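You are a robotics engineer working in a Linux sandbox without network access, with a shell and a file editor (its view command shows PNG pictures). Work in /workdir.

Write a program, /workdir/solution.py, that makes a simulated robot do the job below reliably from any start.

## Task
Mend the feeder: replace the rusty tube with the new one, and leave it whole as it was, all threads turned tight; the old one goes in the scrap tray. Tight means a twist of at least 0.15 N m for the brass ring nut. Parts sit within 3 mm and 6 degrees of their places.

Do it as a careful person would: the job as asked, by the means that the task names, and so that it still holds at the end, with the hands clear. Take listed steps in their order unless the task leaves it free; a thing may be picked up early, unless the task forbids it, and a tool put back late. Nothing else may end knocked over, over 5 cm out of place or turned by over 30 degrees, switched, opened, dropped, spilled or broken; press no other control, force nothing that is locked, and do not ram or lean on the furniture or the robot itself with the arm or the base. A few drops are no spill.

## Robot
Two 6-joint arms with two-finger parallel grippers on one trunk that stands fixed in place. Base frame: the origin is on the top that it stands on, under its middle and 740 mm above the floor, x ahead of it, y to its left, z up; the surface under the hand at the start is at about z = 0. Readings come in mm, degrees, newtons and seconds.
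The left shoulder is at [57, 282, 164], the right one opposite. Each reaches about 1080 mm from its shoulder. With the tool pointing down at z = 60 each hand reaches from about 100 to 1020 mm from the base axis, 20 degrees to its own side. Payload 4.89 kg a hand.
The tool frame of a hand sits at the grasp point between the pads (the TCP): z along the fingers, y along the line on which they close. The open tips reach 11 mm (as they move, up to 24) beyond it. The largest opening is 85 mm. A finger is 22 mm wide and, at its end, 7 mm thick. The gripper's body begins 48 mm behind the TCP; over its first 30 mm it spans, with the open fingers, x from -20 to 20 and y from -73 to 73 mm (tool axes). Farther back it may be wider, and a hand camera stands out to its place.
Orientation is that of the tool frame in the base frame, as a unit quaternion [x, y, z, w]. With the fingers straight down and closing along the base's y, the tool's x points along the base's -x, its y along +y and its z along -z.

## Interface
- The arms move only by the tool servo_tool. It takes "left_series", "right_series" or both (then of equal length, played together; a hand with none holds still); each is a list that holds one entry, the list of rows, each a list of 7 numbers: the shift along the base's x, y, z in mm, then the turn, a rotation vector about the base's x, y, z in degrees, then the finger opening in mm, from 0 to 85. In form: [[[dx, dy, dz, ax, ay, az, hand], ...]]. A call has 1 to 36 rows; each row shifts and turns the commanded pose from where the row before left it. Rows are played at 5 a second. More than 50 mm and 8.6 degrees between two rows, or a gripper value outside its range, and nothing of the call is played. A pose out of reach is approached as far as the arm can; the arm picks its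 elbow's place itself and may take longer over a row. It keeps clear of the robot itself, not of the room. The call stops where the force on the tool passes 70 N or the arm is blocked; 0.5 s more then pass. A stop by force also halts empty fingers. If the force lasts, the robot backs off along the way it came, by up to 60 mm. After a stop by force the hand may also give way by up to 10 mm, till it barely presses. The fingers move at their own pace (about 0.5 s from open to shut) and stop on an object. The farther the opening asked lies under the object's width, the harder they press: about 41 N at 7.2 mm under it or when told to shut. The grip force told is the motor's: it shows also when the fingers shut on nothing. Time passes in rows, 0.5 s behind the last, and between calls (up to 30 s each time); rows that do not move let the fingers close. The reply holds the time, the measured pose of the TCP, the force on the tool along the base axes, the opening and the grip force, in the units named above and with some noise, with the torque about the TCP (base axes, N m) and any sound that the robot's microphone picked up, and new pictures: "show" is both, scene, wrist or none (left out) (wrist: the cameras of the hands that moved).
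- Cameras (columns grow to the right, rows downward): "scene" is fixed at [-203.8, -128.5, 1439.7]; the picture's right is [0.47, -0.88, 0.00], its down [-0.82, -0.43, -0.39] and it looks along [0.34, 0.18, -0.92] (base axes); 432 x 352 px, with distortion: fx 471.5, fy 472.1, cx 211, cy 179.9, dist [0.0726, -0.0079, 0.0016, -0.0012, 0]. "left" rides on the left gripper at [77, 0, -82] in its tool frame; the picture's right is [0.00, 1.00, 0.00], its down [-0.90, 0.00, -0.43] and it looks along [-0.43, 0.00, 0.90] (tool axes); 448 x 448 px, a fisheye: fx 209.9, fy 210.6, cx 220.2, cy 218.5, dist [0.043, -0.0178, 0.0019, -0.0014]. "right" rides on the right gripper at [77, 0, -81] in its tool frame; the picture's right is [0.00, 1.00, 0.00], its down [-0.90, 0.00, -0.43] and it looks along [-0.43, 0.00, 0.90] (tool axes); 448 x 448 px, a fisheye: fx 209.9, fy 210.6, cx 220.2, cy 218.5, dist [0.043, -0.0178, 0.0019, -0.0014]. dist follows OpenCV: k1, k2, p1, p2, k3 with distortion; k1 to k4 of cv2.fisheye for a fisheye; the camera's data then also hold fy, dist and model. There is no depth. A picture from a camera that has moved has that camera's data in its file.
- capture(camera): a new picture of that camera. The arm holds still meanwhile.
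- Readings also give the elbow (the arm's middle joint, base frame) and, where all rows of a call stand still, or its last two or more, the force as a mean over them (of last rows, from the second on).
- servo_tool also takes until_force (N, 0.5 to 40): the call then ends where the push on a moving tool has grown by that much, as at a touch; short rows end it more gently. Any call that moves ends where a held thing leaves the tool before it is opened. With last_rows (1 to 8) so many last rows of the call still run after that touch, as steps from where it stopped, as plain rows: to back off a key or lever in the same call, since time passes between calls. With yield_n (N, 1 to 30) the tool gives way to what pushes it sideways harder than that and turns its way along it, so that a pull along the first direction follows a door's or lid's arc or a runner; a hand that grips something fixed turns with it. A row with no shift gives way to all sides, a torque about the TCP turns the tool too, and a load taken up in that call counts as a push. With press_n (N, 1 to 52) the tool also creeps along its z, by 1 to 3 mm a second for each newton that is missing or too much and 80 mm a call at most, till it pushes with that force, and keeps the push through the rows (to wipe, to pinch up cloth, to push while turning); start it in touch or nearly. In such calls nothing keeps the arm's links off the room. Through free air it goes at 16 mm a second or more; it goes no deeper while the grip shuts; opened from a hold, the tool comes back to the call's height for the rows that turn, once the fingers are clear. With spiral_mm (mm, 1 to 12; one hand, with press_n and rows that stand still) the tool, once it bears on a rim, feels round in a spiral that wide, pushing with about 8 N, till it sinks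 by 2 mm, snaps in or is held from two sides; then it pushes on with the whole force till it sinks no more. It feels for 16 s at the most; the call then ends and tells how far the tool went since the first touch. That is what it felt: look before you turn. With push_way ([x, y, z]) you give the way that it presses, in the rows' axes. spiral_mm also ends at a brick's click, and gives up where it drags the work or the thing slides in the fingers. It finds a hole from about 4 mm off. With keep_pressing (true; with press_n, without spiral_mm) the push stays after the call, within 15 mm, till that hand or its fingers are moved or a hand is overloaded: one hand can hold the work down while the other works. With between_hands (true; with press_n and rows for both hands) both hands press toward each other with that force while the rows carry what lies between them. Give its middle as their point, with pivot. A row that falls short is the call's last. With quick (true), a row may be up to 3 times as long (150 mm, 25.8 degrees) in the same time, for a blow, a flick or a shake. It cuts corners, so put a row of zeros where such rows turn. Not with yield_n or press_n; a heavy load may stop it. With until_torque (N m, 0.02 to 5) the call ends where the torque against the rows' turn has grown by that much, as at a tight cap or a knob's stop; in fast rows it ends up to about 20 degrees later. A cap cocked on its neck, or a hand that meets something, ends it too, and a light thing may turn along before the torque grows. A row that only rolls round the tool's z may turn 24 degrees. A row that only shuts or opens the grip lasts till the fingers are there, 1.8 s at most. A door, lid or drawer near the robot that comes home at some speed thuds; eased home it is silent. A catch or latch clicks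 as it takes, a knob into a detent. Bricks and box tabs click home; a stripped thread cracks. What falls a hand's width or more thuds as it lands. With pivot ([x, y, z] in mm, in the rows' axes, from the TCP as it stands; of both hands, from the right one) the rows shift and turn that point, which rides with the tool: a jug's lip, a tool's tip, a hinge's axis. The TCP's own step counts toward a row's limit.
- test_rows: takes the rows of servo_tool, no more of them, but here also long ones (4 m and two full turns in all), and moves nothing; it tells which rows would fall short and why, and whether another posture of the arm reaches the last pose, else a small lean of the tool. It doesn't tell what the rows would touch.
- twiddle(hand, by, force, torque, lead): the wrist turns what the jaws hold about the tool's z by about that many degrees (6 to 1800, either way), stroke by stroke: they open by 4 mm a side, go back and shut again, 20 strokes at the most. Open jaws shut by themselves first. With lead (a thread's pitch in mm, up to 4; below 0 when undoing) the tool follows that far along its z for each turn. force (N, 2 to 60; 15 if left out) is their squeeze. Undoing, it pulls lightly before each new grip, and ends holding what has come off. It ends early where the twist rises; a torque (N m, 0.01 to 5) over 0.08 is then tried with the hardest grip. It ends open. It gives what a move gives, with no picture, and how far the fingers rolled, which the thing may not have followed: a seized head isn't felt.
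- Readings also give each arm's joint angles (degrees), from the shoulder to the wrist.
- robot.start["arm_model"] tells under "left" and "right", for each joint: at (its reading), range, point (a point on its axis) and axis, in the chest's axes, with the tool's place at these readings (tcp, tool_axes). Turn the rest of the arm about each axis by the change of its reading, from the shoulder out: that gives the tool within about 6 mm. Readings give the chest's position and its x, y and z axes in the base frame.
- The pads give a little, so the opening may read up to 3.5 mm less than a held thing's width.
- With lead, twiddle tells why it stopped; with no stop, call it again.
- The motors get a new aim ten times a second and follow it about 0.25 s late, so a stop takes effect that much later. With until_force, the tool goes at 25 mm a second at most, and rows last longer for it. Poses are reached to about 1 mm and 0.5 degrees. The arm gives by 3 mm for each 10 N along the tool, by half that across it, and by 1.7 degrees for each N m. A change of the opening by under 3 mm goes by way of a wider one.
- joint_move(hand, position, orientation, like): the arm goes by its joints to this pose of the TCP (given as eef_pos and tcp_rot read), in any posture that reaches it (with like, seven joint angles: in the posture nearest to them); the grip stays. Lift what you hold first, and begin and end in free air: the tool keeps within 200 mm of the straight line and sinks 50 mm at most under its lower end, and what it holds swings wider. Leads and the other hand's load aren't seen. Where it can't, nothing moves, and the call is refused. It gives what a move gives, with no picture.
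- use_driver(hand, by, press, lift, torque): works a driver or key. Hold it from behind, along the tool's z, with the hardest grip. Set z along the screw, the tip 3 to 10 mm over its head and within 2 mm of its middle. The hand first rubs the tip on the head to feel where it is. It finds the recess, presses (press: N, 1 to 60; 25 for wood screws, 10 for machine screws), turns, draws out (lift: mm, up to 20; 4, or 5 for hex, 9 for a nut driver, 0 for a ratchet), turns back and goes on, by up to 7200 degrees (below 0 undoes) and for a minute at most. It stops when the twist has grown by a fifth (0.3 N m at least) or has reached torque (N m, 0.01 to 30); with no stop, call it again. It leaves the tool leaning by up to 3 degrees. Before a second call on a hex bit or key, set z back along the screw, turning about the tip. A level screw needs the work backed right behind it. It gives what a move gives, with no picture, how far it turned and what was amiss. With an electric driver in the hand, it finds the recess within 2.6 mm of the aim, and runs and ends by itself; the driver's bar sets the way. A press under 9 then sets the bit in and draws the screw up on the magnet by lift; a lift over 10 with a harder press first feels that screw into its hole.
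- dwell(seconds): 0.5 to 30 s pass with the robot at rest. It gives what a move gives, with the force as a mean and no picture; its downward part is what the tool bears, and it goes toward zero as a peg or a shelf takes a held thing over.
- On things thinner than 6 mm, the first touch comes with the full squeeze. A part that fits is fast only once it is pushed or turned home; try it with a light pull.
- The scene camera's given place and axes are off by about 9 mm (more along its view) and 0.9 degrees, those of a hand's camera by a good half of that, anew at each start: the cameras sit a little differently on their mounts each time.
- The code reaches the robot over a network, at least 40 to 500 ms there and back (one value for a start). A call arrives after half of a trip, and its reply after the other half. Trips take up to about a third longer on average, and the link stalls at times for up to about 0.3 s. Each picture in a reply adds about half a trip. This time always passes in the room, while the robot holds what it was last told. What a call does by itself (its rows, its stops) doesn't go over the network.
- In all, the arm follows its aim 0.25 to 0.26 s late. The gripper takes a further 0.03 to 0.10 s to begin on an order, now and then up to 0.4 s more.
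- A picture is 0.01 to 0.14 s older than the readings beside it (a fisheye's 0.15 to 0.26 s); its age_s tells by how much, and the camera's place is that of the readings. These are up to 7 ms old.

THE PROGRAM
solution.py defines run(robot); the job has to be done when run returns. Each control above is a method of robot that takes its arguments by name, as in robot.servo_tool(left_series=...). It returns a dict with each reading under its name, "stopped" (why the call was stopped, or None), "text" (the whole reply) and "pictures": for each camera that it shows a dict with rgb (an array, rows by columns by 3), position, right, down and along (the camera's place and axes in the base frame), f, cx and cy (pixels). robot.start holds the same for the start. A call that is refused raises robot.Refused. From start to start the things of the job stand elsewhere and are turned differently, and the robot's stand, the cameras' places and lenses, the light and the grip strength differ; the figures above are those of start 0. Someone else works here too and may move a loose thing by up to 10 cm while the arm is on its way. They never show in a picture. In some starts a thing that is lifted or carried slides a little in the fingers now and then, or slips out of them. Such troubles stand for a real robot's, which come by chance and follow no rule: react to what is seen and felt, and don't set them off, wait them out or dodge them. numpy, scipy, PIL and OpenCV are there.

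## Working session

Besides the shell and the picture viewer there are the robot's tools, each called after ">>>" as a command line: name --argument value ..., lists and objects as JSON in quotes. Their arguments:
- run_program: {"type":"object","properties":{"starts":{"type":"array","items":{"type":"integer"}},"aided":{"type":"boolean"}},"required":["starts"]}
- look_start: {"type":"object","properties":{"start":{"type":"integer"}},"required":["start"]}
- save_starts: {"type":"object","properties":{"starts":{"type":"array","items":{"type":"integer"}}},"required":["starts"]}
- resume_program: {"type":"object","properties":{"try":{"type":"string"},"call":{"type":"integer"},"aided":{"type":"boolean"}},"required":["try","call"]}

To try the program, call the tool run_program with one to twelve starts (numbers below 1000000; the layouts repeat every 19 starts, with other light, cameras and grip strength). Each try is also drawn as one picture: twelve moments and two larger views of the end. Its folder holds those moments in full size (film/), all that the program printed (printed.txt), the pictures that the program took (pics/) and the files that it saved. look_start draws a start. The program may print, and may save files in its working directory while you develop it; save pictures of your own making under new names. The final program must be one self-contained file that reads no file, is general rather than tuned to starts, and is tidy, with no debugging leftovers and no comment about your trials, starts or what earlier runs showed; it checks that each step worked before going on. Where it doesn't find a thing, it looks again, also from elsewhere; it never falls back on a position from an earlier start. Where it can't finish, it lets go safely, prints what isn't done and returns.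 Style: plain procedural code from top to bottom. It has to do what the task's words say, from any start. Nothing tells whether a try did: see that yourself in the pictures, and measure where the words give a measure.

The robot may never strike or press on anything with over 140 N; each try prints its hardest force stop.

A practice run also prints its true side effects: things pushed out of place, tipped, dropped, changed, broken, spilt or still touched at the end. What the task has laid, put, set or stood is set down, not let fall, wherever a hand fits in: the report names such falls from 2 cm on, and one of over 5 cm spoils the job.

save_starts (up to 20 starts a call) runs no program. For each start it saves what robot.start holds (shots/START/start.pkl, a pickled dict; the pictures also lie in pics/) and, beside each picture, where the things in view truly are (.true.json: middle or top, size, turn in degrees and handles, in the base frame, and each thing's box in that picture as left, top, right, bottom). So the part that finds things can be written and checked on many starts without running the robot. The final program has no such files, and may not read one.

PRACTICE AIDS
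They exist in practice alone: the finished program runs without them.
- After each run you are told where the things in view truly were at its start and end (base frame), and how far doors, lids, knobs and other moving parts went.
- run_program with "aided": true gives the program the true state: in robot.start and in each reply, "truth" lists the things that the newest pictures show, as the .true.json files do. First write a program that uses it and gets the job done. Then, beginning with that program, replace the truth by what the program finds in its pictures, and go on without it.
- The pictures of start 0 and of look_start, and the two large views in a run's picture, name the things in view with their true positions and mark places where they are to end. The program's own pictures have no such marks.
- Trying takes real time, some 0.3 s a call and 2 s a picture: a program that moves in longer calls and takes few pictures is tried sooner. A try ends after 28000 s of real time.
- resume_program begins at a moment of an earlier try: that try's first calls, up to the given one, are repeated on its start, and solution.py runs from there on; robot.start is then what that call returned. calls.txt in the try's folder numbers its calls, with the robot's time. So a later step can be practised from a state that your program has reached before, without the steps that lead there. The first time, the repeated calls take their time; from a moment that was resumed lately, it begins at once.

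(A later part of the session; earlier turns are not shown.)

```bash
cd /workdir; ls; ls dev runs; wc -l dev/*.py; sed -n 1,330p dev/sol.py
```

```text
dev
pics
runs
shots
solution.py
start0
dev:
base.py
cam.py
cm.py
crop.py
dbg.py
drop_plan.py
drops.py
e1.py
e2.py
e3.py
e4.py
e5.py
e6.py
e7.py
kin.py
m.png
m2.png
mont.py
moved.py
off.py
pk.py
res.py
res_plan.py
sol.py
sol_v1.py
sol_v2.py
stats.py
stress.py
t1.py
t10.py
t11.py
t2.py
t3.py
t4.py
t5.py
t6.py
t7.py
t8.py
t9.py
vis.py
vm.py

runs:
002_start11
003_start0
004_start0
005_start0
006_start0
006_start11
006_start5
007_start0
007_start14
007_start5
007_start9
008_start0
009_start0
010_start20
010_start21
010_start22
010_start23
010_start25
010_start27
010_start29
010_start30
010_start32
010_start34
010_start36
010_start49
011_start1
011_start10
011_start11
011_start12
011_start2
011_start3
011_start4
011_start5
011_start6
011_start7
011_start8
011_start9
012_start9
013_start0
013_start1
013_start10
013_start11
013_start12
013_start13
013_start14
013_start15
013_start2
013_start3
013_start5
013_start9
014_start100
014_start101
014_start102
014_start103
014_start104
014_start105
014_start106
014_start107
014_start108
014_start109
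014_start110
014_start111
015_start15
016_start5
017_start15
018_start15
019_start5
020_start0
020_start100
020_start101
020_start102
020_start104
020_start105
020_start107
020_start108
020_start110
020_start14
020_start2
020_start21
    73 dev/base.py
    38 dev/cam.py
    13 dev/cm.py
    14 dev/crop.py
    56 dev/dbg.py
    20 dev/drop_plan.py
    25 dev/drops.py
    22 dev/e1.py
    19 dev/e2.py
    16 dev/e3.py
    37 dev/e4.py
    74 dev/e5.py
    26 dev/e6.py
    12 dev/e7.py
    32 dev/kin.py
    15 dev/mont.py
    11 dev/moved.py
    10 dev/off.py
     8 dev/pk.py
    18 dev/res.py
    10 dev/res_plan.py
   971 dev/sol.py
   841 dev/sol_v1.py
   902 dev/sol_v2.py
    14 dev/stats.py
    33 dev/stress.py
    18 dev/t1.py
    26 dev/t10.py
    11 dev/t11.py
     8 dev/t2.py
    31 dev/t3.py
    19 dev/t4.py
    18 dev/t5.py
    26 dev/t6.py
    18 dev/t7.py
    13 dev/t8.py
    20 dev/t9.py
   161 dev/vis.py
     7 dev/vm.py
  3686 total
"""Mend the feeder: take it apart, swap the rusty tube for the new one and build it up again.

The left hand does the work and finds everything with its own camera.
The right hand only helps to stand up a part that has tumbled.
Lengths are in mm, angles in degrees, places in the base frame.
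"""
from collections import namedtuple

import cv2
import numpy as np
from scipy.optimize import least_squares
from scipy.spatial.transform import Rotation


class Slipped(Exception):
    """The held part has left the fingers."""


class Stuck(Exception):
    """A step cannot be finished."""


# ---------------------------------------------------------------- the things of the job

def turn(axes, degrees):
    return Rotation.from_euler(axes, degrees, degrees=True)


def circle(radius, z, n=32):
    t = np.linspace(0, 2 * np.pi, n, endpoint=False)
    return np.stack([radius * np.cos(t), radius * np.sin(t), np.full(n, float(z))], -1)


def lathe(*profile):
    return np.vstack([circle(radius, z) for radius, z in profile])


def band(*loops):
    """The convex pieces of a closed band that runs along these loops of points."""
    return [np.vstack([loop[[i - 1, i]] for loop in loops]) for i in range(len(loops[0]))]


UP = np.array([0.0, 0.0, 1.0])
LEFT = np.array([0.0, 1.0, 0.0])
BOARD = 12.0        # top of the board
ROD_TIP = 193.5     # top of the feeder's rod
CLEAR = 260.0       # the empty hand passes over everything at this height
LOW = 68.0          # a carried part passes over the small things at this height
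YAW = 90            # usual bearing of the hand's camera side
TIGHT = 0.35        # twist in N m at which the nut is well tight
ATTEMPTS = 5

STANDING = [turn('z', 0)]
HEADED = [turn('z', heading) for heading in range(0, 180, 30)]
LYING = [heading * turn('y', 90) for heading in HEADED]
FLAT = [turn('z', heading) * turn('y', 101) * turn('z', 90) for heading in range(0, 360, 30)]
OVERTURNED = [turn('y', 180)]
RING = band(*[turn('x', 90).apply(circle(13.5 + r, z, 16)) + 28 * UP for r, z, _ in circle(3, 0, 8)])
TUBE = band(circle(28, 0, 16), circle(28, 114, 16))
BOX = [np.array([[x, y, 30] for x in (-75, 75) for y in (-60, 60)] + [[0, 0, 0]], float)]

# Convex pieces about the middle of the underside, colour, least contrast, and the ways to rest:
# as it should, and after a fall.
Look = namedtuple('Look', 'pieces colour contrast stances tumbled')
LOOKS = {
    'nut': Look([lathe((8.5, 0), (8.5, 14))] + RING, 'brass', 0.35, HEADED, FLAT),
    'cap': Look([lathe((14, 0), (14, 10), (12, 12))], 'red', 0.35, STANDING, LYING + OVERTURNED),
    'roof': Look([lathe((60, 0), (60, 2), (13, 25)), lathe((13, 25), (13, 34))], 'green', 0.45, STANDING, OVERTURNED),
    'collar': Look([lathe((26, 0), (26, 7)), lathe((29, 7), (29, 19))], 'smooth', 0.4, STANDING, LYING + OVERTURNED),
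    'new tube': Look(TUBE, 'mesh', 0.3, STANDING, LYING),
    'old tube': Look(TUBE, 'rust', 0.25, STANDING, LYING),
    'tray': Look(BOX, 'grey', 0.55, HEADED, []),
    'hole': Look([circle(3.6, 0)], 'dark', 0.3, STANDING, []),
    'rod tip': Look([circle(2.6, 0)], 'white', 0.4, STANDING, []),
}

# Height of the underside on the feeder; the tool's height over the underside and the width held
# in an upright grip; how far up a tumbled part is taken, and its width there; the room it needs.
Part = namedtuple('Part', 'seat grip width waist girth room')
PARTS = {
    'nut': Part(184, 40, 6, 28, 33, 32),
    'cap': Part(172, 25, 26.5, 6, 26.5, 32),
    'roof': Part(138, 50, 25, 5, 25, 78),
    'collar': Part(131, 26, 58, 13, 58, 46),
    'new tube': Part(24, 125, 56, 57, 56, 110),
    'old tube': Part(24, 124, 55, 57, 55, 110),
}

# Places on the board, from the feeder's axis.
LANE = 160
LEAFLET = np.array([270, 196])
SPOTS = [(250, -95), (250, -30), (370, 0), (250, 50), (340, -100), (170, -110), (170, 120), (160, 250), (160, 400)]

VIEWPOINTS = [(330, 100, 400), (330, -180, 400), (450, 0, 400), (330, 280, 400), (190, -80, 400), (360, 480, 400)]
HEADINGS = [YAW + swing for swing in (0, -40, 40, -80, 80, 130, 180)]

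Sight = namedtuple('Sight', 'contrast place attitude')
EMPTY_HAND = dict(opening=85, held=None, width=0, depth=0)
S = {}


def points(name):
    return np.vstack(LOOKS[name].pieces)


def middle(name, sight):
    return sight.place + sight.attitude.apply(points(name).mean(0))


def body(name, sight):
    return sight.place + sight.attitude.apply(points(name))


def upright(sight):
    return sight.attitude.apply(UP)[2] > 0.9


def bearing(vector):
    return np.degrees(np.arctan2(vector[1], vector[0]))


def heading_along(vector):
    """The bearing of a vector, counted within the wrist's range."""
    return (bearing(vector) + 45) % 360 - 45


def heading_of(sight):
    """The one of the two bearings along a thing's length that is nearer to the usual one."""
    return YAW + (bearing(sight.attitude.apply([1, 0, 0])) - YAW + 90) % 180 - 90


def apart(a, b):
    return np.hypot(a[0] - b[0], a[1] - b[1])


def in_tray(xy, margin=0):
    tray = S['seen'].get('tray')
    return tray is not None and np.all(np.abs(tray.attitude.inv().apply([*xy[:2], 0] - tray.place)[:2]) < np.array([72, 57]) + margin)


def ground(xy):
    """Height of what a loose part rests on: the foot, the tray's floor, the board, or the table beside it."""
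    dx, dy = xy[:2] - S['axis']
    if max(abs(dx), abs(dy)) < 60:
        return BOARD + 18
    return BOARD + 4 if in_tray(xy) else BOARD if dx > -74 and dy > -260 else 0.0


# ---------------------------------------------------------------- moving

def use(hand):
    """Go on with this hand. The other one stays as it is."""
    S[S['hand']] = {key: S[key] for key in EMPTY_HAND}
    S.update(S.get(hand, EMPTY_HAND), hand=hand)


def reading(name):
    return S['now'][S['hand'] + '_' + name]


def tcp():
    return np.array(reading('eef_pos'), float)


def tool():
    return Rotation.from_quat(reading('tcp_rot'))


def yaw():
    """Bearing of the camera side, counted on through the wrist's whole range."""
    joints = reading('joint angles')
    about = 180 + (joints[6] - joints[0]) * (1 if S['hand'] == 'left' else -1)
    side = tool().apply([1, 0, 0]) + np.cross(UP, tool().apply([0, 1, 0]))
    return about + (bearing(side) - about + 180) % 360 - 180


def pointing(heading, lean=0, bank=0):
    """Fingers down with the camera on the side of this heading; the wrist leans to that side and banks across it."""
    return turn('z', heading) * turn('y', lean) * turn('x', 180 - bank)


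def play(steps, **options):
    """Play steps of shift and turn. Tell whether one of the options' stops ended them."""
    steps = np.diff(np.round(np.cumsum(steps, 0), 1), axis=0, prepend=0)
    rows = [step + [S['opening']] for step in np.round(steps, 1).tolist()]
    for first in range(0, len(rows), 36):
        S['now'] = S['robot'].servo_tool(**{S['hand'] + '_series': [rows[first:first + 36]]}, **options)
        if S['held'] and reading('finger_gap') < S['width'] / 2:
            S['unsettled'].add(S['held'])
            release()
            raise Slipped()
        if S['now']['stopped']:
            return True
    return False


def shift(vector=(0, 0, 0), roll=0, rows=1, **options):
    return play(np.tile([*vector, 0, 0, roll], (rows, 1)) / rows, **options)


def fingers(opening):
    S['opening'] = opening
    shift()


def open_for(width):
    fingers(min(max(width + 24, 46), 85))


def release():
    S['held'] = None
    open_for(S['width'])


def weight():
    """The load that hangs on the hand, as a mean over a short rest."""
    shift(rows=7)
    return -reading('contact_force')[2]


def twist():
    shift(rows=4)
    return reading('wrist_torque')[2]


def go(goal, heading=None, lean=0, bank=0):
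    """Move in a straight line through free air and make sure that the hand has arrived."""
    for _ in range(3):
        heading = yaw() if heading is None else heading
        way, roll = goal - tcp(), heading - yaw()
        tilt = (turn('z', -roll) * pointing(heading, lean, bank) * tool().inv()).as_rotvec(degrees=True)
        n = int(max(np.linalg.norm(way) / (20 if S['held'] else 35), (abs(roll) + np.linalg.norm(tilt)) / 8)) + 1
        path = [turn('z', roll * i / n) * Rotation.from_rotvec(tilt * i / n, degrees=True) for i in range(n + 1)]
        if play([[*way / n, *(b * a.inv()).as_rotvec(degrees=True)] for a, b in zip(path, path[1:])]):
            shift(rows=3)
        if np.linalg.norm(goal - tcp()) < 6 and abs(heading - yaw()) < 6:
            return
    raise Stuck('the hand cannot get to %s' % np.round(goal))


def rise(z):
    way = z - tcp()[2]
    if way > 1 and shift(way * UP, rows=int(way / (15 if S['held'] else 30)) + 1):
        shift(rows=3)


def carry(xy, heading):
    """Carry the held part along a lane in front of the feeder, low except where something tall stands."""
    lane = S['axis'][0] + LANE
    corners = [tcp()[:2], (lane, tcp()[1]), (lane, xy[1]), xy[:2]]
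    tall = [S['axis']] + [middle(name, sight) for name, sight in S['seen'].items() if 'tube' in name]
    reach = 90 if S['depth'] > 100 else LANE - 15
    for start, end in zip(corners, corners[1:]):
        if apart(start, end) > 5:
            crowded = any(apart(place, thing) < reach for place in np.linspace(start, end, 20) for thing in tall)
            z = (ROD_TIP + 15 if crowded else LOW) + S['depth']
            rise(z)
            if tcp()[2] > z + 30:
                go(np.array([*start, z]))
            go(np.array([*end, z]), heading)


def travel(xy, z, heading):
    """Go up, across and down again."""
    if apart(xy, tcp()) > 15 or abs(heading - yaw()) > 15:
        if S['held']:
            carry(xy, heading)
        else:
            rise(max(z, CLEAR))
            go(np.array([*xy[:2], max(z, CLEAR, min(tcp()[2], 340))]), heading)
    go(np.array([*xy[:2], z]), heading)


def settle(xy):
    """Work off the joints' slack until the tool is over this place."""
    for _ in range(6):
        if apart(xy, tcp()) < 0.5:
            return
        shift([*0.8 * (xy[:2] - tcp()[:2]), 0])


def lower(z, force=3, step=3):
    """Go straight down to this height. Tell whether a touch came first."""
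    way = tcp()[2] - z
    return way > 0 and shift(-way * UP, rows=int(way / step) + 1, until_force=force)


def clearance(xy, heading):
    """How far the hand keeps off the feeder, the leaflet and the other parts, up to what is enough."""
    hand = xy[:2] + turn('z', heading).apply([[0, 40, 0], [0, -40, 0], [0, 73, 0], [0, -73, 0], [100, 0, 0]])[:, :2]
    gaps = [15, np.hypot(*(hand - S['axis']).T).min() - 60, (S['axis'] + LEAFLET - hand).max(1).min()]
    for name, sight in S['seen'].items():
        centre, shape = middle(name, sight), body(name, sight)
        radius = np.hypot(*(shape - centre)[:, :2].T).max()
        if name in PARTS and apart(centre, xy) > 0.6 * radius + 12:
            near = hand if shape[:, 2].max() > 80 else hand[:2]
            gaps.append(np.hypot(*(near - centre[:2]).T).min() - radius - 10)
    return min(gaps)


def reachable(xy, z, headings=HEADINGS):
    """The first of the clearest headings with which the arm can come down at this place, or None."""
    high = max(tcp()[2], CLEAR)
    for heading in sorted(headings, key=lambda heading: -clearance(xy, heading)):
        moves = [[0, 0, high - tcp()[2], 0, 0, 0], [*(xy[:2] - tcp()[:2]), 0, 0, 0, heading - yaw()], [0, 0, z - high, 0, 0, 0]]
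        rows = [np.round(move, 1).tolist() + [S['opening']] for move in moves]
        if 'fall short' not in S['robot'].test_rows(**{S['hand'] + '_series': [rows]})['text']:
            return heading
    return None


def heading_for(xy, z, headings=HEADINGS):
    heading = reachable(xy, z, headings)
    if heading is None:
        raise Stuck('the arm does not reach %s' % np.round(xy[:2]))
    return heading


# ---------------------------------------------------------------- seeing

def ramp(value, low, high):
    return np.clip((value - low) / (high - low), 0, 1).astype(np.float32)


def colours(rgb):
    """Maps of the parts' colours, taken against the wood so that the light's cast drops out."""
    light = np.log(cv2.GaussianBlur(rgb.astype(np.float32), (0, 0), 0.6) + 6)
    ratios = light[..., :2] - light[..., 1:]
    if 'wood' not in S:
        centre = np.s_[60:260, 150:300]
```

```bash
cd /workdir; sed -n 330,680p dev/sol.py
```

```text
        centre = np.s_[60:260, 150:300]
        S['wood'] = np.median(ratios[centre][rgb[centre].max(-1) < 250], axis=0)
    red, yellow = np.moveaxis(ratios - S['wood'], -1, 0)
    lit = ramp(light.max(-1), np.log(22), np.log(32))
    green = ramp(-red, 0.25, 0.5) * lit
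    grey = ramp(-red - yellow, 0.08, 0.3) * (1 - green) * lit
    grain = cv2.medianBlur(np.abs(cv2.Laplacian(light.mean(-1), cv2.CV_32F)), 5)
    rough = ramp(cv2.dilate(grain, np.ones((3, 3))), 0.03, 0.07)
    crimson = ramp(red - yellow, 0.4, 0.9) * lit
    wires = ramp(cv2.morphologyEx(red, cv2.MORPH_TOPHAT, np.ones((11, 11))), 0.06, 0.16) * ramp(red, -0.1, 0) * lit
    return {
        'green': green,
        'grey': grey,
        'mesh': grey * rough,
        'smooth': grey * (1 - cv2.morphologyEx(rough, cv2.MORPH_OPEN, np.ones((17, 17)))),
        'red': crimson,
        'rust': cv2.morphologyEx(wires, cv2.MORPH_CLOSE, np.ones((9, 9))) * (1 - cv2.dilate(cv2.erode(crimson, np.ones((5, 5))), np.ones((11, 11)))),
        'brass': ramp(yellow, 0.15, 0.55) * ramp(red, -0.15, 0) * lit,
        'dark': -light.max(-1),
        'white': light.min(-1),
    }


def look():
    """A picture from the resting hand, with the camera's place taken from the tool's."""
    shift()
    view = dict(S['robot'].capture(camera='left')['pictures']['left'])
    view['axes'] = np.array([view['right'], view['down'], view['along']], float)
    S.setdefault('lever', view['axes'] @ (view['position'] - tcp()))
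    view['position'] = tcp() + S['lever'] @ view['axes']
    view.update(colours(view['rgb']))
    return view


def camera(view, mount=None):
    mount = S['mount'] if mount is None else mount
    return view['position'] + mount[:3] @ view['axes'], Rotation.from_rotvec(mount[3:], degrees=True).as_matrix() @ view['axes']


def project(view, places, mount=None):
    origin, axes = camera(view, mount)
    p = (places - origin) @ axes.T
    r = np.hypot(p[..., 0], p[..., 1]) + 1e-9
    angle = np.arctan2(r, p[..., 2])
    scale = angle * np.polyval([*view['dist'][3::-1], 1], angle ** 2) / r
    return p[..., :2] * scale[..., None] * [view['f'], view['fy']] + [view['cx'], view['cy']]


def on_level(view, pixel, z):
    origin, axes = camera(view)
    q = (pixel - [view['cx'], view['cy']]) / [view['f'], view['fy']]
    r = angle = np.hypot(*q) + 1e-9
    for _ in range(6):
        angle = r / np.polyval([*view['dist'][3::-1], 1], angle ** 2)
    ray = np.array([*(q / r * np.sin(angle)), np.cos(angle)]) @ axes
    return origin + ray * (z - origin[2]) / min(ray[2], -0.05)


def in_view(view, place):
    offset = project(view, place) - [view['cx'], view['cy']]
    return np.hypot(*offset) < 0.9 * view['f'] and offset[1] < 0.4 * view['f']


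def sample(image, pixels):
    pixels = pixels.astype(np.float32)
    return cv2.remap(image, pixels[..., 0], pixels[..., 1], cv2.INTER_LINEAR)


def peak(values):
    """Where a table is highest, between its cells, counted from its middle."""
    index = np.array(np.unravel_index(values.argmax(), values.shape))
    place = index - (np.array(values.shape) - 1) / 2
    for k, step in enumerate(np.eye(values.ndim, dtype=int)):
        if 0 < index[k] < values.shape[k] - 1:
            a, b, c = (values[tuple(index + i * step)] for i in (-1, 0, 1))
            place[k] += 0.5 * (a - c) / (a - 2 * b + c - 1e-9)
    return place


def match(view, name, place, attitude, reach):
    """Slide a thing's outline over its colour, up to reach from this place, to where it stands out most."""
    pieces = [project(view, piece @ attitude.as_matrix().T + place) for piece in LOOKS[name].pieces]
    corner = np.floor(np.vstack(pieces).min(0)).astype(int) - 8
    size = np.ceil(np.vstack(pieces).max(0)).astype(int) + 9 - corner
    fine = np.zeros(size[::-1] * 3, np.uint8)
    for piece in pieces:
        cv2.fillConvexPoly(fine, cv2.convexHull(np.round((piece - corner) * 24 + 8).astype(np.int32)), 255, shift=3)
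    inside = cv2.resize(fine, tuple(size), interpolation=cv2.INTER_AREA).astype(np.float32) / 255
    around = cv2.GaussianBlur(inside, (0, 0), 3) * (1 - inside)
    centre = place + attitude.apply(points(name).mean(0))
    span = int(reach * view['f'] / np.linalg.norm(centre - view['position'])) + 2
    crop = np.float32([[1, 0, span - corner[0]], [0, 1, span - corner[1]]])
    patch = cv2.warpAffine(view[LOOKS[name].colour], crop, tuple(size + 2 * span))
    contrast = cv2.matchTemplate(patch, inside / inside.sum() - around / around.sum(), cv2.TM_CCORR)
    moved = on_level(view, project(view, centre) + peak(contrast)[::-1], centre[2]) - centre
    return Sight(float(contrast.max()), place + moved, attitude)


def best(sights):
    return max(sights, key=lambda sight: sight.contrast, default=Sight(0, None, None))


def resting(name, xy, attitude, level=None):
    """The place of a thing that rests in this attitude with its middle over xy."""
    body = attitude.apply(points(name))
    level = ground(xy) if level is None else level
    return np.array([*(xy[:2] - body.mean(0)[:2]), level - body[:, 2].min()])


def refine(view, name, xy, attitude, level=None, reach=15):
    """Fit the place, and the heading where it shows, of a thing that rests about there."""
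    headed = LOOKS[name].stances is HEADED or abs(attitude.apply(UP)[2]) < 0.9
    for span, swing in ((reach, 15), (4, 7), (2, 3), (1, 1.5)):
        tried = [turn('z', angle) * attitude for angle in ((0, -swing, swing) if headed else (0,))]
        sight = best(match(view, name, resting(name, xy, one, level), one, span) for one in tried)
        xy, attitude = middle(name, sight), sight.attitude
    return sight


def plain(name, sight):
    return sight.contrast > LOOKS[name].contrast


def possible(name, xy):
    """Leave out the robot, the leaflet and the things that look like this one."""
    if xy[0] < 0 or apart(xy, (0, 0)) < 80:
        return False
    if 'axis' not in S:
        return xy[0] < 450
    offset = xy[:2] - S['axis']
    if np.all(offset > LEAFLET - 10) or offset[0] > 450:
        return False
    if name in ('new tube', 'collar') and in_tray(xy, 25) or name == 'old tube' and np.abs(offset).max() < 82:
        return False
    return True


def stances(name):
    return LOOKS[name].stances + (LOOKS[name].tumbled if name in S['unsettled'] else [])


def scan(view, name, centre, radius, level=None):
    """The best sight of a thing within this radius of a place."""
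    steps = np.arange(-(radius // 60), radius // 60 + 1) * 60
    anchors = [np.add(centre[:2], (dx, dy)) for dx in steps for dy in steps if np.hypot(dx, dy) <= radius]
    anchors = [xy for xy in anchors if in_view(view, np.array([*xy, level or BOARD]))]
    found = []
    for stance in stances(name):
        sights = [match(view, name, resting(name, xy, stance, level), stance, 35) for xy in anchors]
        sights = sorted((s for s in sights if possible(name, middle(name, s))), key=lambda s: -s.contrast)
        found += [refine(view, name, middle(name, s), stance, level) for s in sights[:2]]
    return best(found)


def survey(name, level=None):
    """Look for a thing all over the table, from one place after the other."""
    for viewpoint in VIEWPOINTS:
        travel(viewpoint, viewpoint[2], YAW)
        sight = scan(look(), name, (340, viewpoint[1]), 360, level)
        if plain(name, sight):
            yield sight


def find(name):
    """Bring the hand over a loose thing and give a fresh sight of it."""
    def guesses():
        if name in S['seen']:
            yield S['seen'][name]
        yield from survey(name)

    for guess in guesses():
        for headings in (HEADINGS, HEADINGS[:1], HEADINGS):
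            xy = middle(name, guess)
            heading = reachable(xy, CLEAR, headings)
            if heading is not None:
                travel(xy, CLEAR, heading)
                sight = scan(look(), name, xy, 130)
                if plain(name, sight):
                    guess = S['seen'][name] = sight
                    if apart(xy, middle(name, sight)) < 30:
                        return sight
    raise Stuck('the %s is nowhere to be seen' % name)


def rim_edges(view, axis):
    """Points of the roof's rim, the pixels where the picture shows them, and the outline's normals."""
    rim = circle(60, PARTS['roof'].seat + 2, 90)
    pixels = project(view, rim + [*axis, 0])
    normals = (np.roll(pixels, -1, 0) - np.roll(pixels, 1, 0))[:, ::-1] * [1, -1]
    normals *= np.sign(np.sum(normals * (pixels - pixels.mean(0)))) / np.linalg.norm(normals, axis=1, keepdims=True)
    across = pixels[:, None] + np.arange(-9, 9.1, 0.5)[:, None] * normals[:, None]
    rgb = cv2.GaussianBlur(view['rgb'].astype(np.float32), (0, 0), 0.8)
    fall = -np.gradient(sample(rgb[..., 1] * np.exp(S['wood'][0]) - rgb[..., 0], across), axis=1)
    found = pixels + 0.5 * np.array([peak(row) for row in fall]) * normals
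    green, hidden = sample(view['green'], across), sample(view['red'] + view['brass'], across)
    good = (green[:, :3].mean(1) > 0.7) & (green[:, -3:].mean(1) < 0.2) & (hidden.max(1) < 0.5)
    return rim[good], found[good], normals[good]


def calibrate(views, axis):
    """Fit the camera's seat on the hand and the feeder's axis to the roof's rim. Tell whether they fit."""
    def misfit(x):
        errors = [np.sum((project(view, rim + [*x[6:8], 0], x[:6]) - found) * normals, 1) + x[8]
                  for view, (rim, found, normals) in zip(views, edges)]
        return np.concatenate(errors + [x[:3] / 8, x[3:6], x[8:] * 2])

    guess = np.array([*S['mount'], *axis, 0.0])
    for _ in range(3):
        edges = [rim_edges(view, guess[6:8]) for view in views]
        fit = least_squares(misfit, guess, loss='soft_l1', f_scale=0.4)
        guess = fit.x
        S['mount'] = guess[:6]
    if min(len(rim) for rim, _, _ in edges) < 35 or np.median(np.abs(fit.fun)) > 0.5:
        S['mount'] = np.zeros(6)
        return False
    S['axis'] = guess[6:8]
    return True


def on_feeder(name):
    """Look down on the feeder, take its axis anew from the rod's tip, and give the sight of this part on it, or None."""
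    for heading in (YAW, YAW - 25, YAW + 25):
        travel(S['axis'], CLEAR if name == 'nut' else 230, heading)
        view = S['bench'] = look()
        tip = refine(view, 'rod tip', S['axis'], STANDING[0], ROD_TIP, 3)
        if name != 'nut' and plain('rod tip', tip):
            S['axis'] = tip.place[:2]
        sight = best(refine(view, name, S['axis'], stance, PARTS[name].seat, 4) for stance in LOOKS[name].stances)
        if plain(name, sight) and apart(sight.place, S['axis']) < 15:
            return sight
    return None


def offset_in_hand(name):
    """Where the held part's axis is, from the tool and in the tool's axes."""
    place, attitude = tcp() - S['depth'] * UP, turn('z', yaw())
    view = look()
    if name in ('cap', 'roof', 'collar'):
        sight = refine(view, 'hole', place, attitude, place[2] + points(name)[:, 2].max(), 6)
    else:
        sight = match(view, name, match(view, name, place, attitude, 6).place, attitude, 1)
    return tool().inv().apply([*(sight.place - place)[:2], 0])


# ---------------------------------------------------------------- handling

def close_on(name, width, underside):
    """Shut the fingers and tell whether they hold something of this width."""
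    S['width'] = width
    fingers(0)
    if abs(reading('finger_gap') - width) > 4.5:
        release()
        return False
    S.update(held=name, depth=tcp()[2] - underside)
    S['seen'].pop(name, None)
    return True


def grip_on(name, sight):
    """The tool's place for taking a part as it rests, the width there, and the headings that suit."""
    part, top = PARTS[name], sight.attitude.apply(UP)
    if upright(sight):
        headings = [heading_of(sight), heading_of(sight) + 180] if name == 'nut' else HEADINGS
        return sight.place + part.grip * UP, part.width, headings
    headings = HEADINGS if top[2] < -0.9 else [heading_along(-top), heading_along(top)]
    waists = [sight.place + (part.waist + along) * top for along in ((0, -28, 28) if 'tube' in name else (0,))]
    waist = max(waists, key=lambda waist: max(clearance(waist, heading) for heading in headings))
    tips = max(waist[2] - 13, body(name, sight)[:, 2].min() + 2)
    return np.array([*waist[:2], tips + 24 - (part.girth / 2 - 6) ** 2 / 105]), part.girth, headings


def hover(name, sight):
    """Bring the open hand just over a loose part, turned so that it fits between its neighbours."""
    goal, width, headings = grip_on(name, sight)
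    heading = heading_for(goal, goal[2], headings)
    open_for(width)
    if apart(goal, tcp()) > 20 or abs(heading - yaw()) > 20:
        travel(goal, CLEAR, heading)
    go(np.array([*goal[:2], tcp()[2]]), heading)
    lower(goal[2] + 50, 4, 5)


def grasp(name, sight):
    """Come down round a part from right above it and take hold."""
    goal, width, _ = grip_on(name, sight)
    open_for(width)
    lower(goal[2] + 30, 4, 5)
    settle(goal)
    if name == 'roof' and not upright(sight):
        fingers(width + 9)
    lower(goal[2], 4, 3)
    if tcp()[2] < goal[2] + 4.5:
        settle(goal)
        if close_on(name, width, body(name, sight)[:, 2].min()):
            return True
    rise(goal[2] + 50)
    return False


def put_down(xy, headings=HEADINGS):
    """Carry the held part to this place, set it down by touch and let go."""
    name, z = S['held'], ground(xy) + S['depth']
    travel(xy, z + 35, heading_for(xy, z - 5, headings))
    lower(z + 8, 3, 5)
    if tcp()[2] > z + 20:
        return False
    lower(z - 15, 2.5, 2)
    release()
    S['seen'][name] = Sight(1, np.array([*xy[:2], ground(xy)]), STANDING[0])
    rise(z + 45)
    return True


def free_spots(name):
    """Places beside the feeder that showed bare board last time, with room for this part and the hand."""
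    view, room = S['bench'], PARTS[name].room
    things = sum(view[colour] for colour in ('green', 'red', 'brass', 'grey'))
    for spot in S['axis'] + SPOTS:
        area = np.stack([circle(radius, BOARD) for radius in np.linspace(3, min(room, 70), 8)]) + [*spot, 0]
        crowded = any(apart(spot, middle(other, sight)) < room + PARTS[other].room
                      for other, sight in S['seen'].items() if other in PARTS)
        if not crowded and not in_tray(spot, room) and sample(things, project(view, area)).mean() < 0.08:
            if reachable(spot, BOARD + 20) is not None:
                yield spot


def put_aside():
    name = S['held']
    if not any(put_down(spot) for spot in free_spots(name)):
        raise Stuck('there is no free place for the %s' % name)


def let_go():
    """Set down what the hand still holds: on a free place if it can be, or else right below."""
    try:
        if S['held'] and apart(tcp(), S['axis']) > 15:
            put_aside()
        if S['held']:
            lower(S['depth'] - 10)
    except (Slipped, Stuck):
        pass
    if S['held']:
        release()


def park_right_hand():
    """Hold the right hand up high, out of the left one's way, and go on with the left."""
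    use('right')
    let_go()
    rise(CLEAR)
    go(np.array([350, -150, 950]), 180, 90)
```

```bash
cd /workdir; sed -n 680,1000p dev/sol.py; echo ------; cat dev/dbg.py; echo -----; cat dev/stress.py
```

```text
    go(np.array([350, -150, 950]), 180, 90)
    use('left')


def take_over(name, goal):
    """With the level right hand, take hold of the top of the part that the left one holds out to it."""
    use('right')
    open_for(PARTS[name].width)
    go(np.array([550, -500, 550]), 180)
    go(goal - 100 * LEFT, 180, bank=90)
    go(goal - 35 * LEFT, 180, bank=90)
    for _ in range(3):
        shift(0.8 * (goal - 35 * LEFT - tcp()))
    shift(goal - tcp(), rows=12, until_force=5)
    taken = close_on(name, PARTS[name].width, tcp()[2] - PARTS[name].grip)
    if not taken:
        go(goal - 100 * LEFT, 180, bank=90)
    use('left')
    return taken


def stand_up(name, sight):
    """Pass the held, tumbled part to the right hand, which sets it down upright."""
    part, top = PARTS[name], tool().inv().apply(sight.attitude.apply(UP))
    waist = tool().inv().apply(sight.place + sight.attitude.apply(part.waist * UP) - tcp()) * [1, 0, 1]
    side = -1 if top[0] > 0.5 else 1
    heading, lean = 180 - 90 * side, side * np.degrees(np.arctan2(top[2], -side * top[0]))
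    meeting = np.array([S['axis'][0] + LANE, -200, 340])
    travel(meeting, meeting[2], heading)
    go(meeting, heading, lean)
    try:
        if take_over(name, tcp() + tool().apply(waist) + (part.waist - part.grip) * LEFT):
            release()
        go(tcp() - 80 * tool().apply(UP), heading, lean)
        go(tcp(), heading)
        go(meeting + 520 * LEFT + 60 * UP, YAW)
        use('right')
        go(meeting, 180)
        if S['held']:
            put_aside()
    finally:
        park_right_hand()
    if S['held']:
        put_aside()


def draw_out(name, sight):
    """With the wrist leaning outward, pinch a part that rests close by the feeder and draw it away."""
    centre = middle(name, sight)
    heading = heading_along(centre[:2] - S['axis'])
    back, outward = -pointing(heading, 20).apply(UP), turn('z', heading).apply([70, 0, 0])
    goal = np.array([*centre[:2], max(centre[2] - 12, ground(centre) + 3)]) + 22 * back
    fingers(85 if PARTS[name].girth > 40 else 60)
    travel(goal + 150 * back, CLEAR, heading)
    go(goal + 150 * back, heading, 20)
    shift(goal - tcp(), rows=34, until_force=4)
    fingers(0)
    shift(outward + 2 * UP, rows=20, until_force=10)
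    fingers(85)
    rise(CLEAR)
    go(tcp(), heading)
    S['seen'][name] = sight._replace(place=sight.place + outward)


def pick_up(name):
    """Find a loose part, wherever and however it rests by now, and take it from above."""
    missed = False
    for _ in range(2 * ATTEMPTS):
        sight = find(name)
        distance = apart(middle(name, sight), S['axis'])
        if distance < 110 and (missed or name in ('nut', 'cap')):
            draw_out(name, sight)
            missed = False
            continue
        hover(name, sight)
        view = look()
        close = best(refine(view, name, middle(name, sight), stance, None, 25) for stance in stances(name))
        if plain(name, close):
            sight = S['seen'][name] = close
            hover(name, sight)
        missed = not grasp(name, sight)
        if missed:
            S['unsettled'].add(name)
        elif upright(sight) or name == 'old tube':
            return
        else:
            stand_up(name, sight)
    raise Stuck('the %s cannot be picked up' % name)


def threaded():
    """Pull on the held nut. While its thread holds, the whole feeder hangs on it."""
    for pulled in (4, 8):
        shift(4 * UP)
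        if weight() > 2.2:
            shift(-pulled * UP)
            return True
    return False


def regrip_nut(roll, lift):
    """Let go of the nut, roll the wrist back by half a turn and take it again."""
    release()
    shift(lift * UP, roll, 8)
    return close_on('nut', PARTS['nut'].width, tcp()[2] - S['depth'])


def lift_off(name, sight):
    """Take a part that shows on the feeder, by half turns if it is the nut, and lift it over the rod."""
    if apart(sight.place, S['axis']) < 4:
        sight = sight._replace(place=np.array([*S['axis'], sight.place[2]]))
    go(np.array([*sight.place[:2], tcp()[2]]), YAW + (heading_of(sight) - YAW + 135) % 180 - 135 if name == 'nut' else None)
    if not grasp(name, sight):
        return False
    if name == 'nut':
        for _ in range(24):
            shift(0.5 * UP, 180, 8)
            if not threaded():
                break
            if not regrip_nut(-180, 0):
                return False
        else:
            raise Stuck('the nut does not come off')
    rise(ROD_TIP + 15 + S['depth'])
    return True


def fetch(name):
    """Take a part from the feeder, or else from wherever it is. Tell whether the hand has it."""
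    sight = None if name in S['seen'] else on_feeder(name)
    if sight:
        return lift_off(name, sight)
    pick_up(name)
    return True


def feel_for_rod(name, heading):
    """Bring the held part's hole over the rod and try around there until it goes on."""
    clear = ROD_TIP + S['depth']
    travel(S['axis'], clear + 20, YAW)
    aim = S['axis'] - pointing(heading).apply(offset_in_hand(name))[:2]
    touch, drop = (clear - 14, 4) if name == 'roof' else (clear, 1.2 if name == 'nut' else 4)
    go(np.array([*aim, clear + 20]), heading)
    lower(touch + 5, 3, 5)
    tries = sorted((aim + (dx, dy) for dx in np.arange(-4, 4.1, 0.25) for dy in np.arange(-4, 4.1, 0.25)), key=lambda xy: apart(xy, aim))
    for _ in range(12):
        settle(tries[0])
        lower(touch - 7, 3, 2)
        if tcp()[2] < touch - drop:
            return True
        tries = [xy for xy in tries if apart(xy, tcp()) > 1.2]
        shift(5 * UP, rows=2)
    return False


def drive_nut():
    """Turn the held nut in to the end of the wrist's stroke. Tell whether it has come tight."""
    for _ in range(12):
        way = yaw() - YAW
        if way < 4:
            break
        if shift(-way / 300 * UP, -way, int(way / 12) + 1, until_torque=0.25):
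            shift(roll=-10, rows=3)
        for _ in range(15):
            torque = twist()
            if torque > TIGHT:
                return True
            if torque < 0.13:
                break
            shift(roll=-5, rows=2)
    return False


# ---------------------------------------------------------------- the steps of the job
# Each step tells whether it is done; one that is not, or that loses its part, is begun again.

def find_feeder(name):
    """Find the feeder by its roof and look at it from all sides, which also shows how the camera sits."""
    for sight in survey(name, PARTS[name].seat):
        views = [look()]
        for z, heading in ((335, YAW - 90), (CLEAR, YAW + 180), (CLEAR, YAW)):
            travel(sight.place, z, heading)
            views.append(look())
        if calibrate(views, sight.place[:2]):
            for other, view in (('tray', views[1]), ('new tube', views[0])):
                sight = scan(view, other, view['position'], 360)
                S['seen'][other] = sight if plain(other, sight) else find(other)
            return True
    return False


def take_off(name):
    """Take a part off the feeder and put it aside. One that has fallen is looked for when it is needed."""
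    sight = on_feeder(name)
    if not sight:
        return name in S['unsettled']
    if not lift_off(name, sight):
        return False
    put_aside()
    return True


def scrap(name):
    """Set the old tube down in the tray."""
    find('new tube')
    tray = find('tray')
    if not fetch(name):
        return False
    if not put_down(tray.place, [heading_of(tray)] + HEADINGS):
        put_aside()
        return False
    return in_tray(middle(name, find(name)), -15)


def put_on(name):
    """Thread a part on the rod and let it down on its seat."""
    if not fetch(name):
        return False
    z = PARTS[name].seat + S['depth']
    if name == 'new tube':
        travel(S['axis'], z + 40, YAW)
        settle(S['axis'])
    if name == 'new tube' or feel_for_rod(name, YAW):
        lower(z + 8, 4, 5)
        lower(z - 8, 4, 2)
    if tcp()[2] < z + 9:
        release()
    else:
        rise(ROD_TIP + 15 + S['depth'])
        put_aside()
    sight = on_feeder(name)
    return name not in S['seen'] and sight and apart(sight.place, S['axis']) < 3.5


def screw_on(name):
    """Start the nut on the rod, turn it home by half turns and tighten it."""
    if not fetch(name):
        return False
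    if feel_for_rod(name, YAW + 180):
        for stroke in range(24):
            shift(-UP)
            if drive_nut():
                home = tcp()[2] - S['depth'] < PARTS[name].seat + 3.5
                release()
                return on_feeder(name) and home
            if stroke == 2 and not threaded():
                break
            if not regrip_nut(180, 1.1):
                return False
        else:
            raise Stuck('the nut does not get tight')
    rise(ROD_TIP + 15 + S['depth'])
    put_aside()
    return False


def see_through(step, name):
    for _ in range(ATTEMPTS):
        try:
            if step(name):
                return
        except Slipped:
            pass
    raise Stuck('it does not work out with the %s' % name)


def run(robot):
    steps = [
        ('find the feeder', find_feeder, 'roof'),
        ('unscrew the nut', take_off, 'nut'),
        ('take off the cap', take_off, 'cap'),
        ('take off the roof', take_off, 'roof'),
        ('take off the collar', take_off, 'collar'),
        ('put the old tube in the tray', scrap, 'old tube'),
        ('put on the new tube', put_on, 'new tube'),
        ('put on the collar', put_on, 'collar'),
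        ('put on the roof', put_on, 'roof'),
        ('put on the cap', put_on, 'cap'),
        ('screw on the nut', screw_on, 'nut'),
    ]
    S.clear()
    S.update(EMPTY_HAND, hand='left', robot=robot, now=robot.start, mount=np.zeros(6), seen={}, unsettled={'new tube'})
    try:
        park_right_hand()
        while steps:
            see_through(*steps[0][1:])
            steps.pop(0)
        print('The feeder is mended.')
    except (Stuck, robot.Refused) as reason:
        print('Stopped: %s. Not done: %s.' % (reason, ', '.join(step[0] for step in steps)))
    let_go()
    rise(400)
------


# ---- development log
import pickle as _pk
_LOG = open('log.txt', 'w')
def _f(v):
    if isinstance(v, Sight):
        return 'none' if v.place is None else '<%.2f %s h%.0f u%.1f>' % (v.contrast, _f(v.place), bearing(v.attitude.apply([1, 0, 1e-3]) if upright(v) else v.attitude.apply(UP)), v.attitude.apply(UP)[2])
    if isinstance(v, (np.ndarray, list, tuple)): return '(' + ' '.join(_f(x) for x in v) + ')'
    if isinstance(v, (float, np.floating)): return '%g' % round(float(v), 2 if abs(v) < 3 else 1)
    if isinstance(v, dict): return 'view%d' % v.get('n', -1)
    if isinstance(v, Rotation): return 'R'
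    return str(v)
def _log(*a):
    n = S['now']
    print('%4.0f c%d' % (n['time'], _N[1]), *a, '| p', _f(tcp()), 'y%.0f' % yaw(), 'F', _f(reading('contact_force')), 'T', _f(reading('wrist_torque')[2]), 'g', reading('finger_gap'), S['hand'][0], file=_LOG, flush=True)
_N = [0, 0]
def _wrap(name):
    f = globals()[name]
    def g(*a, **k):
        try: r = f(*a, **k)
        except Exception as e:
            _log(name, _f(a), 'RAISED', repr(e)); raise
        _log(name, _f(a), '->', _f(r)); return r
    globals()[name] = g
_look = look
def look():
    v = _look(); _N[0] += 1; v['n'] = _N[0]
    _pk.dump({'view': {k: v[k] for k in ('rgb', 'position', 'axes', 'f', 'fy', 'cx', 'cy', 'dist')}, 'tcp': tcp(), 'quat': S['now']['left_tcp_rot'], 'truth': _T[0],
              'S': {k: S.get(k) for k in ('mount', 'wood', 'axis', 'held', 'depth', 'unsettled')}, 'seen': {k: (s.contrast, s.place, s.attitude.as_quat()) for k, s in S['seen'].items()}}, open('v%03d.pkl' % _N[0], 'wb'))
    return v
_T = [None]
class _Spy:
    def __init__(s, r): s.r = r; s.start = r.start; s.Refused = r.Refused
    def __getattr__(s, name):
        def call(**k):
            if name == 'servo_tool' and 'left_series' in k and '_drop' in globals(): k = _drop(k)
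            out = getattr(s.r, name)(**k); _N[1] += 1
            if name == 'capture': _T[0] = out.get('truth')
            if name == 'test_rows' and 'fall short' in out['text']: _log('  test', out['text'][:150])
            if name == 'servo_tool':
                extra = [l for l in out['text'].split('\n') if not l.startswith(('left_', 'right_', 'time', 'chest', 'left joints', 'right joints', 'stop', 'truth'))]
                if extra or out['stopped'] and not any(x.startswith('until') for x in k) or out['stopped'] and 'grown' not in out['stopped'] and _N[1] < 0: _log('  !!', out['stopped'], extra); print('!!', out['time'], S['held'], str(out['stopped'])[:60], str(extra)[:90])
            return out
        return call
for _n in 'scan on_feeder offset_in_hand close_on put_down lower weight twist calibrate grasp draw_out stand_up feel_for_rod find pick_up take_off scrap put_on screw_on heading_for'.split():
    if _n in globals(): _wrap(_n)
_refine = refine
def refine(view, name, *a, **k):
    r = _refine(view, name, *a, **k)
    import sys
    if sys._getframe(1).f_code.co_name not in ('<genexpr>', '<listcomp>', 'scan'): _log('  refine', _f(view), name, _f(r))
    return r
_run = run
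def run(robot):
    _run(_Spy(robot)); print('t', S['now']['time'])
-----

_PLANS = [{'nut': 4, 'cap': 3}, {'cap': 2, 'roof': 3, 'collar': 3}, {'collar': 2, 'old tube': 3, 'new tube': 3}]
_NAMES = {'nut':'brass ring nut','cap':'red rain cap','roof':'feeder roof','collar':'black collar','new tube':'new tube','old tube':'rusty tube'}
def run(robot):
    seed = int(abs(np.array(robot.start['pictures']['scene']['position'])).sum() * 100)
    rng = np.random.default_rng(seed + _SALT)
    plan = _PLANS[int(robot.start['left_eef_pos'][0] * 10) % 3 if _WHICH is None else _WHICH]
    S.clear()
    S.update(EMPTY_HAND, hand='left', robot=_Spy(robot), now=robot.start, mount=np.zeros(6), seen={}, unsettled={'new tube'})
    park_right_hand(); see_through(find_feeder, 'roof')
    order = ['nut', 'cap', 'roof', 'collar', 'old tube', 'new tube']
    for name in order[:max(order.index(n) for n in plan) + 1]:
        try:
            if name not in plan:
                see_through(take_off, name); continue
            see_through(fetch, name)
            for k in range(plan[name]):
                d = rng.uniform(45 if 'tube' not in name else 85, 190); lean = rng.choice([0, 0, 85]) if 'tube' not in name else rng.choice([0, 25])
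                if lean: d = max(d, 150)
                xy = S['axis'] + (d, rng.uniform(-30, 30))
                z = ROD_TIP + 15 + S['depth'] if not lean else 170 if 'tube' not in name else 190
                try:
                    travel(xy, z, YAW); go(np.array([*xy, z]), YAW, lean)
                except Slipped: pass
                S['unsettled'].add(name); release(); shift(rows=5); rise(CLEAR); go(tcp(), YAW); look()
                t = [t for t in _T[0] if t['name'] == _NAMES[name] and 'centre' in t]
                what = '%s d%.0f l%d -> %s' % (name, d, lean, (np.round(t[0]['centre'] - np.array([*S['axis'], 0])).tolist(), t[0]['tilt']) if t else '?')
                _log('DROP', what); t0 = S['now']['time']; n0 = _N[0]
                see_through(fetch, name)
                print('ok %s %.0fs' % (what, S['now']['time'] - t0))
            see_through(lambda n: (S['held'] or fetch(n)) and (put_aside() or True), name)
        except Stuck as e:
            print('FAIL', locals().get('what'), 'v%d' % locals().get('n0', 0), e); let_go(); rise(CLEAR); go(tcp(), YAW)
```

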